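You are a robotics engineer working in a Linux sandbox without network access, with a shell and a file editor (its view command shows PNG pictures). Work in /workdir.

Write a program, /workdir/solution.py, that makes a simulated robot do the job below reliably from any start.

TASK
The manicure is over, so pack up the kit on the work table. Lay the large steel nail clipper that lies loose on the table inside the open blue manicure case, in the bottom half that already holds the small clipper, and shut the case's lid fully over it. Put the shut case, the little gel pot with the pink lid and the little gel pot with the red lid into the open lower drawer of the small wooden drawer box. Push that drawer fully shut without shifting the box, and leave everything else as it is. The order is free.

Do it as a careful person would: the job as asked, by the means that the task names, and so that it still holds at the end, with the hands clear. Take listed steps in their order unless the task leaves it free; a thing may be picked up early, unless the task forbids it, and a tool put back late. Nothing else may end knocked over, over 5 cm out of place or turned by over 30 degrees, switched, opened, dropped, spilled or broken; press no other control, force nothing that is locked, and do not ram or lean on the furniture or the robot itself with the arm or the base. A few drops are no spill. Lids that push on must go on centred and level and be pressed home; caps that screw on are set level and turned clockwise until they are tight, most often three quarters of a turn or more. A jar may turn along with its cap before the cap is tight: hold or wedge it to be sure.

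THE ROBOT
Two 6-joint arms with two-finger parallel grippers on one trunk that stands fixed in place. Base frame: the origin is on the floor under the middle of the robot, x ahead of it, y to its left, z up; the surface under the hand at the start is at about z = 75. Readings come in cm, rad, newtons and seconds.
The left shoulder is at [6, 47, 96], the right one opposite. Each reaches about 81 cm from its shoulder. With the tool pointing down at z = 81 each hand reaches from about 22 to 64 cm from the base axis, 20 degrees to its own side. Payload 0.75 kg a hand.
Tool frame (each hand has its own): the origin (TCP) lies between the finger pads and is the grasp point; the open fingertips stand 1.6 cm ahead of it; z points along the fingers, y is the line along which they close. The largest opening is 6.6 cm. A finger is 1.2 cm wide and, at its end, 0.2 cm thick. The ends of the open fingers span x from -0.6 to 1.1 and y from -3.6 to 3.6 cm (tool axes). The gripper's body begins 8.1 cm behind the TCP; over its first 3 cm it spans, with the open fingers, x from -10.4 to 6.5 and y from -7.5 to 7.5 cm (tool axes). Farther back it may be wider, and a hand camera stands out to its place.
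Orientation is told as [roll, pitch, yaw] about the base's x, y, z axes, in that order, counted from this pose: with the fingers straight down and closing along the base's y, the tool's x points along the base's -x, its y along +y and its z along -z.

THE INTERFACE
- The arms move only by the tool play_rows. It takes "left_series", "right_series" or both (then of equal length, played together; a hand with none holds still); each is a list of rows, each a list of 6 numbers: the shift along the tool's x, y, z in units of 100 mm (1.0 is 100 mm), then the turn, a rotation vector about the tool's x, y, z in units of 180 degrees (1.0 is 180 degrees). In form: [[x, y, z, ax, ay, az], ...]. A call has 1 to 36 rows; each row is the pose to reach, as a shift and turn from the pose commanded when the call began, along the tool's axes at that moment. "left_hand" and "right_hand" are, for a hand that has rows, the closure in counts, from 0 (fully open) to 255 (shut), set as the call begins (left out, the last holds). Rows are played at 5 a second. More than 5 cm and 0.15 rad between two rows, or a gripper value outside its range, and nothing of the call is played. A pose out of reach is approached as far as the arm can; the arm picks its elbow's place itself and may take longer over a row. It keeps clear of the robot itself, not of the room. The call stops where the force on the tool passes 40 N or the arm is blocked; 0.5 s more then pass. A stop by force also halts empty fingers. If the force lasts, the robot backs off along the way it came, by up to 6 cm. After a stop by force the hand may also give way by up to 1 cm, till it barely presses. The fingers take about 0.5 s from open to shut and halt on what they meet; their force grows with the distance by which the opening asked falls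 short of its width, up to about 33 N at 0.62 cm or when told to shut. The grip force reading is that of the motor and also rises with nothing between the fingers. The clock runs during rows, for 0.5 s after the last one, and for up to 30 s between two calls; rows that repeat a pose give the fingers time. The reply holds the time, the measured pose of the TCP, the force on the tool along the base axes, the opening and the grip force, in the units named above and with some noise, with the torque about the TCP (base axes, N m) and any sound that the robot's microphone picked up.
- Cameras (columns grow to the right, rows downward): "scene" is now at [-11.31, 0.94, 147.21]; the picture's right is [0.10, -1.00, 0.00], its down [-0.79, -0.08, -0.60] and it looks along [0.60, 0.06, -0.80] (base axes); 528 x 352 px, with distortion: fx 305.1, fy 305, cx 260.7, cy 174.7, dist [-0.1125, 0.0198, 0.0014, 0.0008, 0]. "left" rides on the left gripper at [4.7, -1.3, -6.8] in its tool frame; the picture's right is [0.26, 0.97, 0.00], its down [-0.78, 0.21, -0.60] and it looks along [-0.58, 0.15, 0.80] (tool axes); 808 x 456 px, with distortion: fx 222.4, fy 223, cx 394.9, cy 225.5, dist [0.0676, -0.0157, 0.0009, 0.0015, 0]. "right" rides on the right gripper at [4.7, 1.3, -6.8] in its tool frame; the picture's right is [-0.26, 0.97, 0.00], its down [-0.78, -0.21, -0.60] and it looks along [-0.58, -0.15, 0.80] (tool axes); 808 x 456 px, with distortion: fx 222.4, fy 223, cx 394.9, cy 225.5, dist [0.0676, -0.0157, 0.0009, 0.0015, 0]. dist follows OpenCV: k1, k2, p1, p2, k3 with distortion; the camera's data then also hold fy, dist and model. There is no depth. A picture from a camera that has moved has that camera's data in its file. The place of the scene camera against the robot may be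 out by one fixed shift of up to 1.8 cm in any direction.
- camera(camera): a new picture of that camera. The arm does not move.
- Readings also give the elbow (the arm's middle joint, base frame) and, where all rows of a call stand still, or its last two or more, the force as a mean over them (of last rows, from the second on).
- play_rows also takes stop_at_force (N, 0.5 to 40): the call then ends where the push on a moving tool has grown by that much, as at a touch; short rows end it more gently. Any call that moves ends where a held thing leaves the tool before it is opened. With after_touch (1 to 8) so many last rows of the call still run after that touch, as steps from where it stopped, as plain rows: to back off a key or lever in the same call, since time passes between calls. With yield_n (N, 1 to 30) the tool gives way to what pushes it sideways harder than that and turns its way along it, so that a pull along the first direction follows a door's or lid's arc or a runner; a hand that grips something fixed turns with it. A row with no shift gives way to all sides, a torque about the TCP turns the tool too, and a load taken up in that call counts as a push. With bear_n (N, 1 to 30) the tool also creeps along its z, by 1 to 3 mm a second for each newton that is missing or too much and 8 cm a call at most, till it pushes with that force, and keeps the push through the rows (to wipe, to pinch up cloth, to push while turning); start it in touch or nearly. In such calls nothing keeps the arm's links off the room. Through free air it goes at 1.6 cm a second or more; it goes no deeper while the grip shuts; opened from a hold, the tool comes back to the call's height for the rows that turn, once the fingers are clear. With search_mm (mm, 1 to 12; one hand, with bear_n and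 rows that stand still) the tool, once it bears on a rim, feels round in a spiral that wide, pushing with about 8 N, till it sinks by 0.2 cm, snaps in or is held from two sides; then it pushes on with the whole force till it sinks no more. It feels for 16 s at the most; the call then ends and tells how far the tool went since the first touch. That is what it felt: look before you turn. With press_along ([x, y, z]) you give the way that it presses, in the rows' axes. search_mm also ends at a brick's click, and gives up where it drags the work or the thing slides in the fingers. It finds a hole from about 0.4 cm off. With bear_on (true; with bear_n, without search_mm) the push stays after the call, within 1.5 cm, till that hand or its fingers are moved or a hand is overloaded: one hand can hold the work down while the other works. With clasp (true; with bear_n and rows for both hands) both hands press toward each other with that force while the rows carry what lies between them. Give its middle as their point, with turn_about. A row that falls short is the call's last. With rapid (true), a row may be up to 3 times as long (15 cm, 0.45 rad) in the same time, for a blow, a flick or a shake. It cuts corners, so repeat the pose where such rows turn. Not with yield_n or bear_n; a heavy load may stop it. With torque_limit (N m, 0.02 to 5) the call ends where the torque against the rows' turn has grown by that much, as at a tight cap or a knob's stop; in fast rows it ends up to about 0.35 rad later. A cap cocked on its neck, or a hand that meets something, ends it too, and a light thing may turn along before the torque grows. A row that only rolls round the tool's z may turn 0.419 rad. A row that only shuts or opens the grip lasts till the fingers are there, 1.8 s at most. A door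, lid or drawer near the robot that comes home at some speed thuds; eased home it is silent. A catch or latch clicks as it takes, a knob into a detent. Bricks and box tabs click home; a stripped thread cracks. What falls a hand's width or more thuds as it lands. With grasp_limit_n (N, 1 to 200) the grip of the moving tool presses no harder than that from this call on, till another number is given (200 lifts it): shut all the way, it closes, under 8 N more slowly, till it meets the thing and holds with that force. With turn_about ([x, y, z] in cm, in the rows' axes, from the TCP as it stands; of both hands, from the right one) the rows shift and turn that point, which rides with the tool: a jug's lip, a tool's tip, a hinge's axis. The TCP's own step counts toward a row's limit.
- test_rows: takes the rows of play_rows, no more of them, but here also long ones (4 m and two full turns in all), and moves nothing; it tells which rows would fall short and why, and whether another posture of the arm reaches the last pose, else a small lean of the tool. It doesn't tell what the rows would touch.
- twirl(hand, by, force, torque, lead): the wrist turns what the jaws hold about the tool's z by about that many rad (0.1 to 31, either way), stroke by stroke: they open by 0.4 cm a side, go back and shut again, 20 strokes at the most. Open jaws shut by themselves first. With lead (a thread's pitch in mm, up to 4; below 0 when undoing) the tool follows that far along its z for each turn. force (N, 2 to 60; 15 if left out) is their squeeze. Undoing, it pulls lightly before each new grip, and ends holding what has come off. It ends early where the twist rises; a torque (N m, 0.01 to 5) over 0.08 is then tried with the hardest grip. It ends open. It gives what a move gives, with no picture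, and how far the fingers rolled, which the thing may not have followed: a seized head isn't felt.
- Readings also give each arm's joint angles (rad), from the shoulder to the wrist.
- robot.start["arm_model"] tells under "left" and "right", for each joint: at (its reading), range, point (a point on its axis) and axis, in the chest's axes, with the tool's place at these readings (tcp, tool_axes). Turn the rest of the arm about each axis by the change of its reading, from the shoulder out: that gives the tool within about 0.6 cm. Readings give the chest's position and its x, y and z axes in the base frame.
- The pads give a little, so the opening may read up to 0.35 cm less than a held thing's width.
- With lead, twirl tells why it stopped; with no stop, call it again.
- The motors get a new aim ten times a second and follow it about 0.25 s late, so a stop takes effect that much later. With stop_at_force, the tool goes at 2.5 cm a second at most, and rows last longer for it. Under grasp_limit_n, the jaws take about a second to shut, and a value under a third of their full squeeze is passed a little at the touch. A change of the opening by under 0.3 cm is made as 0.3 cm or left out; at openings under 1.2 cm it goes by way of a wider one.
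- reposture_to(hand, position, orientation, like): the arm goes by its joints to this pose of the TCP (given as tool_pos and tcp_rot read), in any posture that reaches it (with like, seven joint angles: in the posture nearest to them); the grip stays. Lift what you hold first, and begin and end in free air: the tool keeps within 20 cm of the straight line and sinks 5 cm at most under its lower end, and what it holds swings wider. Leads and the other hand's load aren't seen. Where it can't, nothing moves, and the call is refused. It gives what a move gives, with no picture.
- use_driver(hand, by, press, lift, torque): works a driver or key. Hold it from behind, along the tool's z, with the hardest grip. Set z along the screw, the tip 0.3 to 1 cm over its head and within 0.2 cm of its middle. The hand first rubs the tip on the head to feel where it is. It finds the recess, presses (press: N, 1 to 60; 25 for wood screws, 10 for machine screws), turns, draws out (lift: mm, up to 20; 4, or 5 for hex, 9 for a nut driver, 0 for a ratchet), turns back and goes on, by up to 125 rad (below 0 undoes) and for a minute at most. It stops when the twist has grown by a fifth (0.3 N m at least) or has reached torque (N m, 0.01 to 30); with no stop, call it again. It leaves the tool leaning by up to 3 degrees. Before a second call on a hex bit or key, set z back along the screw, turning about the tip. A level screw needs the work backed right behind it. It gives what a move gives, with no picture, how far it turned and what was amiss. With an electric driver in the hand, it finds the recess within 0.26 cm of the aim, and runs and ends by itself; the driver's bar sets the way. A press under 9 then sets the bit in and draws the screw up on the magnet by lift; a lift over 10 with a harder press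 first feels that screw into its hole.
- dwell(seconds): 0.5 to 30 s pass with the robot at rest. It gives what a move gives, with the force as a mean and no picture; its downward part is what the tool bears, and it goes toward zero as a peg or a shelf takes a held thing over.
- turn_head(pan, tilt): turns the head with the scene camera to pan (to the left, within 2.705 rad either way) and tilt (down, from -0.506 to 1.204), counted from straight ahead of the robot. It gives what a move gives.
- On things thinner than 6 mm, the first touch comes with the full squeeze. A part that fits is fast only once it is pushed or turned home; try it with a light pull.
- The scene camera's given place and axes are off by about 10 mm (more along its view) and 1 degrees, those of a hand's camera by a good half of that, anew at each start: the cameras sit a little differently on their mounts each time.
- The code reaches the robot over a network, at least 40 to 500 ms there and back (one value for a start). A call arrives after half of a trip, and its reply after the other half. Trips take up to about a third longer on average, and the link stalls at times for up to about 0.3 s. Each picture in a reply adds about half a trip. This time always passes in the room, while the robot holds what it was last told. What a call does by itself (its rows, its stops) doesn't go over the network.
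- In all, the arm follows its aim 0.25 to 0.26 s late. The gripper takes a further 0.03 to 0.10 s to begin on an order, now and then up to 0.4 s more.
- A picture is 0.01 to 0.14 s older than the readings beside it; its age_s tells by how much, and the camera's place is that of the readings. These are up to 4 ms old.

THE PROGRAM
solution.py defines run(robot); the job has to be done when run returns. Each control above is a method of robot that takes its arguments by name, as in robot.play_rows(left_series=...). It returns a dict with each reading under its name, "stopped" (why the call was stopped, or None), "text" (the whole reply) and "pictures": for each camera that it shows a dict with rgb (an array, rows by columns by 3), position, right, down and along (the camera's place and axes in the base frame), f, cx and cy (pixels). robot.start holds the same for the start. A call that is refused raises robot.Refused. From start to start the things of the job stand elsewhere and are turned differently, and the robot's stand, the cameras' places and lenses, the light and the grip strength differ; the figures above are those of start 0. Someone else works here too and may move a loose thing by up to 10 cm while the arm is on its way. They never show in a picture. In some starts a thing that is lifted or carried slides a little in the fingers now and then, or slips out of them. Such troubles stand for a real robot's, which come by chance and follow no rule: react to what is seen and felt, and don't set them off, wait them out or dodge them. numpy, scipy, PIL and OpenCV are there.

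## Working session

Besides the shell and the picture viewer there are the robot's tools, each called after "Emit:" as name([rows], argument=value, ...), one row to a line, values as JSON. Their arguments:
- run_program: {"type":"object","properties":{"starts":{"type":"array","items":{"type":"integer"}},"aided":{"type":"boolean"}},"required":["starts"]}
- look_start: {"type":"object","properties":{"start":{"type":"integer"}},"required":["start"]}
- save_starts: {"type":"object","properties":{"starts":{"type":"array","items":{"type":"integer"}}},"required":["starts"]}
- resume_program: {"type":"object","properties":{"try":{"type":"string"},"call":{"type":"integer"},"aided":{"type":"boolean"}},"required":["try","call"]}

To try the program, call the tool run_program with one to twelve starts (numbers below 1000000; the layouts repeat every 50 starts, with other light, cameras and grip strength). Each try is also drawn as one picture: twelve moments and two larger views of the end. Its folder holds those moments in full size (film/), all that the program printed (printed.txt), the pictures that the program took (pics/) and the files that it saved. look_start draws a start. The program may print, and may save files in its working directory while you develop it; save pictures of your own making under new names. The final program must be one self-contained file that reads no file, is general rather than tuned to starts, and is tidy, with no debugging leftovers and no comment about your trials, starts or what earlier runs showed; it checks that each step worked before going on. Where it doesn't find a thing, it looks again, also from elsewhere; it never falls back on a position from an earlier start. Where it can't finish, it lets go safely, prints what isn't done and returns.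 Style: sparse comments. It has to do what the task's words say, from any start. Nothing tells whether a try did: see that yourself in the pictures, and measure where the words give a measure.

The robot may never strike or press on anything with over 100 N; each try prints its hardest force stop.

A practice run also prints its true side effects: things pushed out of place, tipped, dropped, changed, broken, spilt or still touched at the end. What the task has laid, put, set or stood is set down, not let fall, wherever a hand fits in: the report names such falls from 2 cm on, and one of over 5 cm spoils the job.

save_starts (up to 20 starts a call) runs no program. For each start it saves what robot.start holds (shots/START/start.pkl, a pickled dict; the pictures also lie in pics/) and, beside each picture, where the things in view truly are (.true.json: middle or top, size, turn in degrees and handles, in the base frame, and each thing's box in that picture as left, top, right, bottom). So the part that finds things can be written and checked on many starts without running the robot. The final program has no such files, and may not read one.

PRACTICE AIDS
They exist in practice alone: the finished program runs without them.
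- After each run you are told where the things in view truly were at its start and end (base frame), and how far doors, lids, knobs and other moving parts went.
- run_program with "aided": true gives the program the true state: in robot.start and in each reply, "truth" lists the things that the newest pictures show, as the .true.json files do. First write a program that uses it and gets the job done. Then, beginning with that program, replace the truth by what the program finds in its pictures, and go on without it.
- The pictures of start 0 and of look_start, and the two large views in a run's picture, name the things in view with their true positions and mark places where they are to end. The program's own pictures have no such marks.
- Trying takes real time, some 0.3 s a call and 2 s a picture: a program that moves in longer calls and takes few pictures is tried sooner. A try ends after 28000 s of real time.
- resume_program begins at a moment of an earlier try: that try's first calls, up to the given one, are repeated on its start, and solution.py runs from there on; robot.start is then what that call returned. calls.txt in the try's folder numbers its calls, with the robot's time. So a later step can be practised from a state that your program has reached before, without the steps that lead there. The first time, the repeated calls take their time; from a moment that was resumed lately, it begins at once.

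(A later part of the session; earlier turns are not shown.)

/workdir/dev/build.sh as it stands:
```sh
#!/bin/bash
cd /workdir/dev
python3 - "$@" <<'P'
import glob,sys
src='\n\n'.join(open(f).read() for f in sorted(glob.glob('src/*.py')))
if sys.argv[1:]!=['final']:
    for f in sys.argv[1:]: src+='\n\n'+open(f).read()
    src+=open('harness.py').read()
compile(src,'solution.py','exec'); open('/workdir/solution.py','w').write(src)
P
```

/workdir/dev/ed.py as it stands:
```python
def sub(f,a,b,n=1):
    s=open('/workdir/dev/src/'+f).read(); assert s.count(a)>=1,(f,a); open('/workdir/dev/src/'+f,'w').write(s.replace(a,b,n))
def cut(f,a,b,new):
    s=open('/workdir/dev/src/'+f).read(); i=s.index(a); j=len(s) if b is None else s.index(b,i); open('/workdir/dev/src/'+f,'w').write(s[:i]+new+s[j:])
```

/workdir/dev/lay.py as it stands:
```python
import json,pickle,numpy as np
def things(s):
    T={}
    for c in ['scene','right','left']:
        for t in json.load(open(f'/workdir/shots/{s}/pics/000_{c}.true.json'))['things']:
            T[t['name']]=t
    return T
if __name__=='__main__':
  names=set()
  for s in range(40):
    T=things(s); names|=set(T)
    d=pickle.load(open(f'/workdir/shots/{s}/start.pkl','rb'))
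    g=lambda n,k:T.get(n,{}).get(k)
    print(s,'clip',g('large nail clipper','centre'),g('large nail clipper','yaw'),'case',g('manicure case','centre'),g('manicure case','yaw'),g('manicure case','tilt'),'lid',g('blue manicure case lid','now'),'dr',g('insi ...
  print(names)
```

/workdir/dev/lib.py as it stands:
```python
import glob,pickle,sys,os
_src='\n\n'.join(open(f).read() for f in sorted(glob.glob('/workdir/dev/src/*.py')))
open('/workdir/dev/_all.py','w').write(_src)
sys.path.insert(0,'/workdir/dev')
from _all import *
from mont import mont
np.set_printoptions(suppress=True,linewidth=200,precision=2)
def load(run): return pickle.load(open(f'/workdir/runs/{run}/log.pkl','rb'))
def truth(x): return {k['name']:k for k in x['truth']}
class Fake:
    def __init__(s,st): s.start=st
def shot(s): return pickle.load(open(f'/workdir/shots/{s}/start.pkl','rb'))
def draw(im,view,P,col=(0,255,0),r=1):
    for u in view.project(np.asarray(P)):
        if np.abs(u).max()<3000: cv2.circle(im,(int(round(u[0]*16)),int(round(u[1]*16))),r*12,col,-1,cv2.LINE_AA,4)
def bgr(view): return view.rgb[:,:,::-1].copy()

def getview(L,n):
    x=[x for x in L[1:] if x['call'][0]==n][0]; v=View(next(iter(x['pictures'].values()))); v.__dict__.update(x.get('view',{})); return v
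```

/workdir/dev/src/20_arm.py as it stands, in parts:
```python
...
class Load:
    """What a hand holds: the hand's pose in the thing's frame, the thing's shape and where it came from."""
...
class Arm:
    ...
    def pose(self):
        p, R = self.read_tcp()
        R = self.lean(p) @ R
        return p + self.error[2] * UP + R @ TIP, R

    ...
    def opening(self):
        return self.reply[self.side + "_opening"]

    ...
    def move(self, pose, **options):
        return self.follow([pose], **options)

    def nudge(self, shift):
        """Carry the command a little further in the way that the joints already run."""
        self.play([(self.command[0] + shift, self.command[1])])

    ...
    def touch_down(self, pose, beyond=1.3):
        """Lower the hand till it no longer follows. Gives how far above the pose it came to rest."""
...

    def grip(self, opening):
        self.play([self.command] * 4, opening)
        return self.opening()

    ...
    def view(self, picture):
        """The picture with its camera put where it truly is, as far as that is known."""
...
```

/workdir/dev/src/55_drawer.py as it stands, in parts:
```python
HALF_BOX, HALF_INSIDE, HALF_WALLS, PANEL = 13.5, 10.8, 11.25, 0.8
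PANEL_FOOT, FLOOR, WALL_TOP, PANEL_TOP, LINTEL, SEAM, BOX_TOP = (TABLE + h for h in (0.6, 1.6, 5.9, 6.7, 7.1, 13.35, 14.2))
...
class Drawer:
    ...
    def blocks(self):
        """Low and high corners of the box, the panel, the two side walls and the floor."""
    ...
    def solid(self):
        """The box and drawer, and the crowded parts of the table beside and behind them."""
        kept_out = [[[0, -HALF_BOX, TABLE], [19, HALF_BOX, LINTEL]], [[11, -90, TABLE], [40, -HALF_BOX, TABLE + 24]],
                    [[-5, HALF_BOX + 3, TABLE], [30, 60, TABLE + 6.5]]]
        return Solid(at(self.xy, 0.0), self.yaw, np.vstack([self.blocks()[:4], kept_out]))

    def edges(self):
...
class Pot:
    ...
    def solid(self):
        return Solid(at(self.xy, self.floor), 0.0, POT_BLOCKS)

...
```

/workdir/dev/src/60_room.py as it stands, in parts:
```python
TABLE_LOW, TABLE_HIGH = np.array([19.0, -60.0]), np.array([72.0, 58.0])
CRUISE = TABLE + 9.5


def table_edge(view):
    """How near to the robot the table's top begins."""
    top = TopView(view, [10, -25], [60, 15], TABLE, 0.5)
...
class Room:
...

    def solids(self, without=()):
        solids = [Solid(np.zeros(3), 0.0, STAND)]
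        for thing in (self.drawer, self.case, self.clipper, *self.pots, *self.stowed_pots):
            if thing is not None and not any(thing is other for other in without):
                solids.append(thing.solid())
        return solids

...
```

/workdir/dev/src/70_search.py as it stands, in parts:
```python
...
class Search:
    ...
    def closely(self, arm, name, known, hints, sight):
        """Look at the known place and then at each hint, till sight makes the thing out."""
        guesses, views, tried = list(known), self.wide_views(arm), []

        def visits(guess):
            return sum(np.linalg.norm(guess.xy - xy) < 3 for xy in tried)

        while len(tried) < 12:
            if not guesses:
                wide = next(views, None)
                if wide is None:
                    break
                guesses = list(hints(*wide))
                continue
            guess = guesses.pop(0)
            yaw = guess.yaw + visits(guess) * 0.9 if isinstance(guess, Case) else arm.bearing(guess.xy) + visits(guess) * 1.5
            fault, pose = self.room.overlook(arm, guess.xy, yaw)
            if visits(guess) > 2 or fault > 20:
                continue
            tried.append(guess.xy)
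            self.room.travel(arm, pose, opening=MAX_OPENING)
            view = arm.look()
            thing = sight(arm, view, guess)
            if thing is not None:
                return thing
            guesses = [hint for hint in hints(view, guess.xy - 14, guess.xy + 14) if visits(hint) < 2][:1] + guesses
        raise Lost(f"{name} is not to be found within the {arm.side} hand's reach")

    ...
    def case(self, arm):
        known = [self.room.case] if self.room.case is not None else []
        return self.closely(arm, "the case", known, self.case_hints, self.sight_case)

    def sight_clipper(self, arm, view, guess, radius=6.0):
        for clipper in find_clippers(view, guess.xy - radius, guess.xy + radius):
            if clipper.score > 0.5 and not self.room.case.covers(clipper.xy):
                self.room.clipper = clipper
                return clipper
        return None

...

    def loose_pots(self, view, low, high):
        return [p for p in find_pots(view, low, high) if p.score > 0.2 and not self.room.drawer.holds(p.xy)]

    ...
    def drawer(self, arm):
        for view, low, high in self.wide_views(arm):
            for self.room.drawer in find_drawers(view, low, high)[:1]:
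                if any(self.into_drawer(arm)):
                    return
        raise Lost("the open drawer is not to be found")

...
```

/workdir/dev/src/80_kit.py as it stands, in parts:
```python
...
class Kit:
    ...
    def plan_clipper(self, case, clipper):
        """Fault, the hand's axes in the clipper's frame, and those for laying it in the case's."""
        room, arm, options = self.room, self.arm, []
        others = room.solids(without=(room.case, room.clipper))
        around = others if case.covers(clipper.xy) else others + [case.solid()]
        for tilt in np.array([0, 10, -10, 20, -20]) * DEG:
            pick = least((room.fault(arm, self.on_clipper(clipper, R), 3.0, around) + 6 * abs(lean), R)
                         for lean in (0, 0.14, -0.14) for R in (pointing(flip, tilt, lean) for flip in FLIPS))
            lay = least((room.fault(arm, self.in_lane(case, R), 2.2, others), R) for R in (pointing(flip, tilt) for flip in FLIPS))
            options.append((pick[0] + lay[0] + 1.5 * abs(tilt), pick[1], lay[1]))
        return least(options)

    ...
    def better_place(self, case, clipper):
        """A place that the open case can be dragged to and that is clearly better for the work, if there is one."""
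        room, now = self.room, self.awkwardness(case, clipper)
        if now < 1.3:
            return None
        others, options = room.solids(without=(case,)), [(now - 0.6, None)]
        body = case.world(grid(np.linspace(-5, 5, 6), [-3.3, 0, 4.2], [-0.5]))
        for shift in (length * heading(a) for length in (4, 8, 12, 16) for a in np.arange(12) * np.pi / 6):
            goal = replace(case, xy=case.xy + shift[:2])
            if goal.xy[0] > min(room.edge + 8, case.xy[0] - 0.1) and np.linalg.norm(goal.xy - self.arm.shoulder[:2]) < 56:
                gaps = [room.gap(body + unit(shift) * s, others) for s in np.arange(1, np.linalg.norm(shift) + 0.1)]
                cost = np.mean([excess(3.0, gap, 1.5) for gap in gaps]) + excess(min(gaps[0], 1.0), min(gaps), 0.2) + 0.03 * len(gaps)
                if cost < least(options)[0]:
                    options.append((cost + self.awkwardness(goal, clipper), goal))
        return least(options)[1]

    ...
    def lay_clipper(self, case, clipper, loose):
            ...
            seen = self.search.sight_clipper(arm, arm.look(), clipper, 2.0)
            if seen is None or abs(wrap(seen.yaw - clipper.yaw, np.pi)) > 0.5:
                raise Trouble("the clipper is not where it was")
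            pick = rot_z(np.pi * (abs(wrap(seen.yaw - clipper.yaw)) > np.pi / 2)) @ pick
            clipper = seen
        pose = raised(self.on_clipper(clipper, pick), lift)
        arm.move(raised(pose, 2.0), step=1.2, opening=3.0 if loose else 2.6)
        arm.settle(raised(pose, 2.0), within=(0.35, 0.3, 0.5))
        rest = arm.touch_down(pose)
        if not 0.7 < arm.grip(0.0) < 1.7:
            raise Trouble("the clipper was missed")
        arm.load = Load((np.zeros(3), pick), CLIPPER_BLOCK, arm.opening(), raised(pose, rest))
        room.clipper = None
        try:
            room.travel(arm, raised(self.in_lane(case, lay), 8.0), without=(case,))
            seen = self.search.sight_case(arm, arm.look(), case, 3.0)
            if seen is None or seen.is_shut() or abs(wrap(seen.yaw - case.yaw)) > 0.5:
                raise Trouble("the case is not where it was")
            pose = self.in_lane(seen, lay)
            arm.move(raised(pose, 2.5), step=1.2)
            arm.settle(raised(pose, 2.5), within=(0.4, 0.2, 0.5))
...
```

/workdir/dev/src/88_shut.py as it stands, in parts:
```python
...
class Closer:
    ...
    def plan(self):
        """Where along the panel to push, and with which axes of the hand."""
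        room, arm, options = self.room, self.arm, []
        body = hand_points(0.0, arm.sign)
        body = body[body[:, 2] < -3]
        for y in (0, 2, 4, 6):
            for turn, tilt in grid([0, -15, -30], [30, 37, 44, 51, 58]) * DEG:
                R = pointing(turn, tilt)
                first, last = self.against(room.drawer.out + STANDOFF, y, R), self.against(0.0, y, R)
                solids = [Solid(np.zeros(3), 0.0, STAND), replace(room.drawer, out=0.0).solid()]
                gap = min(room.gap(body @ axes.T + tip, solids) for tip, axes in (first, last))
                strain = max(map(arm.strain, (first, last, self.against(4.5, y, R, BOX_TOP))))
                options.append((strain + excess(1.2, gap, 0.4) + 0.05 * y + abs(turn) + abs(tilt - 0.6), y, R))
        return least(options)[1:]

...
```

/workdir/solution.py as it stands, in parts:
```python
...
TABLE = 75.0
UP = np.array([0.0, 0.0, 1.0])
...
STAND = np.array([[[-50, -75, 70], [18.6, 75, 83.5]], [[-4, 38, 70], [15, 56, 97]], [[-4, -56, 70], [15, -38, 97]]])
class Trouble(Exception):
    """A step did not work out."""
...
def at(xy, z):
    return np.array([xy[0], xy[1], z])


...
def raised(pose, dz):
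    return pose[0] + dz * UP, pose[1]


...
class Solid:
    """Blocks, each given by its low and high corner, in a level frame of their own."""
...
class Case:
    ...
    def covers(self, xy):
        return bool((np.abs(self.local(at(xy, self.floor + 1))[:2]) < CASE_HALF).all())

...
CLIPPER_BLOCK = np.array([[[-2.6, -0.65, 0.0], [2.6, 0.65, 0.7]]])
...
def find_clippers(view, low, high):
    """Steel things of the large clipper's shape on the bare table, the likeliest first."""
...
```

```bash
cd /workdir/dev && cat > e1.py <<'E'
from ed import *
sub('src/55_drawer.py','''        """The box and drawer, and the crowded parts of the table beside and behind them."""
        kept_out = [[[0, -HALF_BOX, TABLE], [19, HALF_BOX, LINTEL]], [[11, -90, TABLE], [40, -HALF_BOX, TABLE + 24]],
                    [[-5, HALF_BOX + 3, TABLE], [30, 60, TABLE + 6.5]]]
        return Solid(at(self.xy, 0.0), self.yaw, np.vstack([self.blocks()[:4], kept_out]))
''','''        return Solid(at(self.xy, 0.0), self.yaw, np.vstack([self.blocks()[:4], [[[0, -HALF_BOX, TABLE], [19, HALF_BOX, LINTEL]]]]))
''')
sub('src/60_room.py','''CRUISE = TABLE + 9.5
''','''CRUISE = TABLE + 9.5
# The crowded parts of the table, counted from the foot of the box's front; the hands keep out of them.
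CROWDED = np.array([[[11, -110, 0], [40, -HALF_BOX, 24]], [[1.5, -110, 0], [11, -47, 5]], [[2.5, -110, 0], [40, -63, 42]],
                    [[-24, -110, 0], [2.5, -71, 6]], [[-5, HALF_BOX + 3, 0], [30, 60, 6.5]]])
''')
sub('src/60_room.py','''    def solids(self, without=()):
        solids = [Solid(np.zeros(3), 0.0, STAND)]
''','''    def fixtures(self):
        crowded = [Solid(at(self.drawer.xy, TABLE), 0.0, CROWDED)] if self.drawer is not None else []
        return [Solid(np.zeros(3), 0.0, STAND), *crowded]

    def is_open_ground(self, xy):
        return self.gap(at(xy, TABLE + 1)[None], self.fixtures()) > -1.0

    def solids(self, without=()):
        solids = self.fixtures()
''')
sub('src/88_shut.py','''solids = [Solid(np.zeros(3), 0.0, STAND), replace(room.drawer, out=0.0).solid()]''','''solids = [*room.fixtures(), replace(room.drawer, out=0.0).solid()]''')
sub('src/70_search.py','''            if visits(guess) > 2 or fault > 20:''','''            if visits(guess) > 2 or fault > 20 or not self.room.is_open_ground(guess.xy):''')
cut('src/70_search.py','    def sight_clipper(','    def loose_pots(','''    def loose_clippers(self, view, low, high):
        """Candidates on open ground; the scene camera is too coarse to rule out those that seem to lie in the case."""
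        found = [c for c in find_clippers(view, low, high) if self.room.is_open_ground(c.xy) and c.xy[1] < self.room.drawer.xy[1]]
        for clipper in found:
            clipper.score *= 1.0 if not self.room.case.covers(clipper.xy) else 0.25 * (view.tool is None)
        return sorted((c for c in found if c.score > 0.15), key=lambda c: -c.score)[:3]

    def sight_clipper(self, arm, view, guess, radius=6.0):
        for clipper in self.loose_clippers(view, guess.xy - radius, guess.xy + radius):
            if clipper.score > 0.6:
                self.room.clipper = clipper
                return clipper
        return None

    def clipper(self, arm):
        xy = self.room.case.xy
        nearby = [c for c in self.loose_clippers(self.view, xy - 12, xy + 12) if c.score > 0.6]
        known = [self.room.clipper] if self.room.clipper is not None else []
        return self.closely(arm, "the large clipper", (nearby + known)[:2], self.loose_clippers, self.sight_clipper)

''')
sub('src/20_arm.py','''    def grip(self, opening):''','''    def hover(self, pose):
        """Come off a surface that the fingertips touched at this pose, and back to a hair above it."""
        for dz in (0.7, 0.25):
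            self.move(raised(pose, dz), step=0.5, free=False)
        for _ in range(5):
            gap = self.pose()[0][2] - pose[0][2]
            if gap < 0.1:
                break
            self.nudge(-min(gap, 0.18) * UP)

    def grip(self, opening):''')
sub('src/80_kit.py','''        rest = arm.touch_down(pose)
        if not 0.7 < arm.grip(0.0) < 1.7:
            raise Trouble("the clipper was missed")
        arm.load = Load((np.zeros(3), pick), CLIPPER_BLOCK, arm.opening(), raised(pose, rest))
''','''        pose = raised(pose, arm.touch_down(pose))
        # Fingers that press on the table jam as they close, so most of the way is closed just above it.
        arm.hover(pose)
        arm.grip(1.8)
        arm.nudge(-0.2 * UP)
        if not 0.8 < arm.grip(0.0) < 1.7:
            raise Trouble("the clipper was missed")
        arm.load = Load((np.zeros(3), pick), CLIPPER_BLOCK, arm.opening(), pose)
''')
sub('src/80_kit.py','+ 6 * abs(lean), R)','+ 12 * abs(lean), R)')
E
python3 e1.py && cat ed.py && ./build.sh && python3 -c "import ast;ast.parse(open('/workdir/solution.py').read())"; cat t16.py
```

```text
from lib import *
from lay import things
import time,sys
from multiprocessing import Pool
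MISS={46:(23,-20),8:(42,-30),4:(36,-35),44:(67,-54),40:(44,-44),35:(47,-26),24:(49,-39),15:(40,-38)}
def one(s):
    T=things(s); j=Job(Fake(shot(s))); r=j.room; d=T['inside of the drawer box lower drawer']['top']; t=time.time()
    r.drawer=Drawer(np.array([d[0]+7.2,d[1]])); r.edge=max(d[0]-25,22)
    c=r.case=Case(np.array(T['manicure case']['centre'][:2]),T['manicure case']['yaw']*DEG)
    k=T.get('large nail clipper'); k=r.clipper=Clipper(np.array(k['centre'][:2]),k['yaw']*DEG) if k else Clipper(np.array([40.,-35]))
    r.pots=[Pot(np.array(d[:2])+o) for o in ([-17.8,20],[-7.8,22])]
    o=f'{s:2d} look {r.overlook(j.right,c.xy,c.yaw)[0]:.1f} {r.overlook(j.right,k.xy)[0]:.1f} awk {j.kit.awkwardness(c,k):.1f}'
    g=j.kit.better_place(c,k)
    if g: f,lean,R=j.kit.plan_drag(c,g); o+=f' drag {(g.xy-c.xy).round().astype(int)} f{f:.1f} l{lean/DEG:.0f} t{tilt_of(R)/DEG:.0f} awk {j.kit.awkwardness(g,k):.1f}'; c=g
    r.clipper=None; c=r.case=replace(c,lid=0.,rock=0.); G=j.stowage.stowing_grips()
    f=j.stowage.best_grip(j.left,c,G,r.solids(without=(c,)))[0]; o+=f' | stow {least(G)[0]:.1f} direct {min(f,9):.1f}'
    if f>least(G)[0]+1.5: f,g,sp=j.stowage.plan_handover(c,G); o+=f' over {f:.1f} {sp.xy.astype(int)} {sp.yaw/DEG:.0f} t{tilt_of(g[1])/DEG:.0f}'
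    r.case=j.stowage.case_spot(0)
    for p in list(r.pots):
        f,tl,y0,pl,y1=j.stowage.plan_pot(p); o+=f' | {r.overlook(j.left,p.xy)[0]:.1f} pot {f:.1f} t{tl/DEG:.0f} {y0/DEG:.0f}>{y1/DEG:.0f}'; r.pots.remove(p); r.stowed_pots.append(j.stowage.pot_spot(pl))
    return o+f' {time.time()-t:.0f}s'
if __name__=='__main__':
    print('\n'.join(Pool(4).map(one,[int(a) for a in sys.argv[1:]] or range(50))))Traceback (most recent call last):
  File "/workdir/dev/e1.py", line 2, in <module>
    sub('src/55_drawer.py','''        """The box and drawer, and the crowded parts of the table beside and behind them."""
    ~~~^^^^^^^^^^^^^^^^^^^^^^^^^^^^^^^^^^^^^^^^^^^^^^^^^^^^^^^^^^^^^^^^^^^^^^^^^^^^^^^^^^^^^^^^^^^^^^^^^^^^^^^^^^^^^^^^^^^
            kept_out = [[[0, -HALF_BOX, TABLE], [19, HALF_BOX, LINTEL]], [[11, -90, TABLE], [40, -HALF_BOX, TABLE + 24]],
            ^^^^^^^^^^^^^^^^^^^^^^^^^^^^^^^^^^^^^^^^^^^^^^^^^^^^^^^^^^^^^^^^^^^^^^^^^^^^^^^^^^^^^^^^^^^^^^^^^^^^^^^^^^^^^
    ...<2 lines>...
    ''','''        return Solid(at(self.xy, 0.0), self.yaw, np.vstack([self.blocks()[:4], [[[0, -HALF_BOX, TABLE], [19, HALF_BOX, LINTEL]]]]))
    ^^^^^^^^^^^^^^^^^^^^^^^^^^^^^^^^^^^^^^^^^^^^^^^^^^^^^^^^^^^^^^^^^^^^^^^^^^^^^^^^^^^^^^^^^^^^^^^^^^^^^^^^^^^^^^^^^^^^^^^^^^^^^^^^^^^^^^^^^^
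    ''')
    ^^^^
  File "/workdir/dev/ed.py", line 2, in sub
    s=open('/workdir/dev/src/'+f).read(); assert s.count(a)>=1,(f,a); open('/workdir/dev/src/'+f,'w').write(s.replace(a,b,n))
      ~~~~^^^^^^^^^^^^^^^^^^^^^^^
FileNotFoundError: [Errno 2] No such file or directory: '/workdir/dev/src/src/55_drawer.py'
```

```bash
cd /workdir/dev && sed -i "s#'src/#'#" e1.py && python3 e1.py && cat ed.py && ./build.sh && timeout 500 python3 t16.py 0 9 13 19 23 39 41 45 46 47 49 16 17
```

```text
def sub(f,a,b,n=1):
    s=open('/workdir/dev/src/'+f).read(); assert s.count(a)>=1,(f,a); open('/workdir/dev/src/'+f,'w').write(s.replace(a,b,n))
def cut(f,a,b,new):
    s=open('/workdir/dev/src/'+f).read(); i=s.index(a); j=len(s) if b is None else s.index(b,i); open('/workdir/dev/src/'+f,'w').write(s[:i]+new+s[j:])
 0 look 0.0 0.3 awk 0.0 | stow 0.9 direct 9.0 over 1.5 [ 32 -12] 112 t0 | 0.0 pot 0.4 t-20 240>210 | 0.0 pot 0.5 t10 210>180 2s
 9 look 0.1 0.0 awk 1.3 drag [0 4] f0.0 l0 t0 awk 0.3 | stow 0.4 direct 9.0 over 1.2 [ 32 -12] 112 t0 | 0.3 pot 1.4 t-20 0>210 | 0.0 pot 0.5 t10 210>180 4s
13 look 0.1 0.0 awk 0.3 | stow 0.4 direct 9.0 over 1.3 [ 28 -12] 90 t0 | 0.3 pot 1.4 t-20 0>210 | 0.0 pot 0.5 t10 210>180 2s
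19 look 0.3 0.3 awk 0.2 | stow 0.9 direct 9.0 over 1.3 [ 36 -10] 112 t0 | 0.0 pot 0.4 t-20 240>210 | 0.0 pot 0.5 t10 210>180 2s
23 look 0.1 0.3 awk 0.3 | stow 0.9 direct 9.0 over 1.3 [ 32 -12] 112 t0 | 0.0 pot 0.4 t-20 240>210 | 0.0 pot 0.5 t10 210>180 2s
39 look 0.1 0.3 awk 1.5 | stow 0.4 direct 9.0 over 1.2 [ 32 -12] 112 t0 | 0.3 pot 1.4 t-20 0>210 | 0.0 pot 0.5 t10 210>180 5s
41 look 0.9 0.0 awk 2.4 drag [ 0 -8] f0.0 l0 t0 awk 0.0 | stow 0.4 direct 9.0 over 1.1 [30  0] 90 t0 | 0.0 pot 0.5 t-20 300>210 | 0.0 pot 0.5 t10 210>180 4s
45 look 0.0 0.3 awk 2.4 | stow 0.9 direct 5.8 over 1.0 [ 36 -10] 112 t0 | 0.0 pot 0.4 t-20 240>210 | 0.0 pot 1.4 t10 210>180 3s
46 look 0.0 0.0 awk 0.0 | stow 0.4 direct 9.0 over 1.3 [ 32 -12] 112 t0 | 0.3 pot 1.4 t-20 0>210 | 0.0 pot 0.5 t10 210>180 3s
47 look 0.3 0.0 awk 2.5 drag [-8  0] f0.0 l0 t0 awk 0.7 | stow 0.5 direct 9.0 over 1.0 [30  0] 90 t0 | 0.0 pot 0.5 t10 180>180 | 0.0 pot 0.8 t-20 240>210 4s
49 look 0.2 0.0 awk 1.8 drag [4 0] f0.0 l0 t0 awk 0.5 | stow 0.5 direct 9.0 over 1.2 [30  0] 90 t0 | 0.0 pot 0.5 t10 180>180 | 0.0 pot 0.8 t-20 240>210 4s
16 look 0.0 0.0 awk 0.5 | stow 0.5 direct 9.0 over 1.0 [34 -2] 0 t0 | 0.0 pot 0.4 t-20 270>210 | 0.0 pot 0.5 t10 210>180 3s
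17 look 0.1 0.0 awk 0.5 | stow 0.4 direct 9.0 over 1.1 [28 -8] 68 t0 | 0.3 pot 1.4 t-20 0>210 | 0.0 pot 0.5 t10 210>180 3s
```

```bash
cd /workdir/dev && sed -i 's/if now < 1.3:/if now < 1.8:/' src/80_kit.py && ./build.sh
```

```text
(no output)
```

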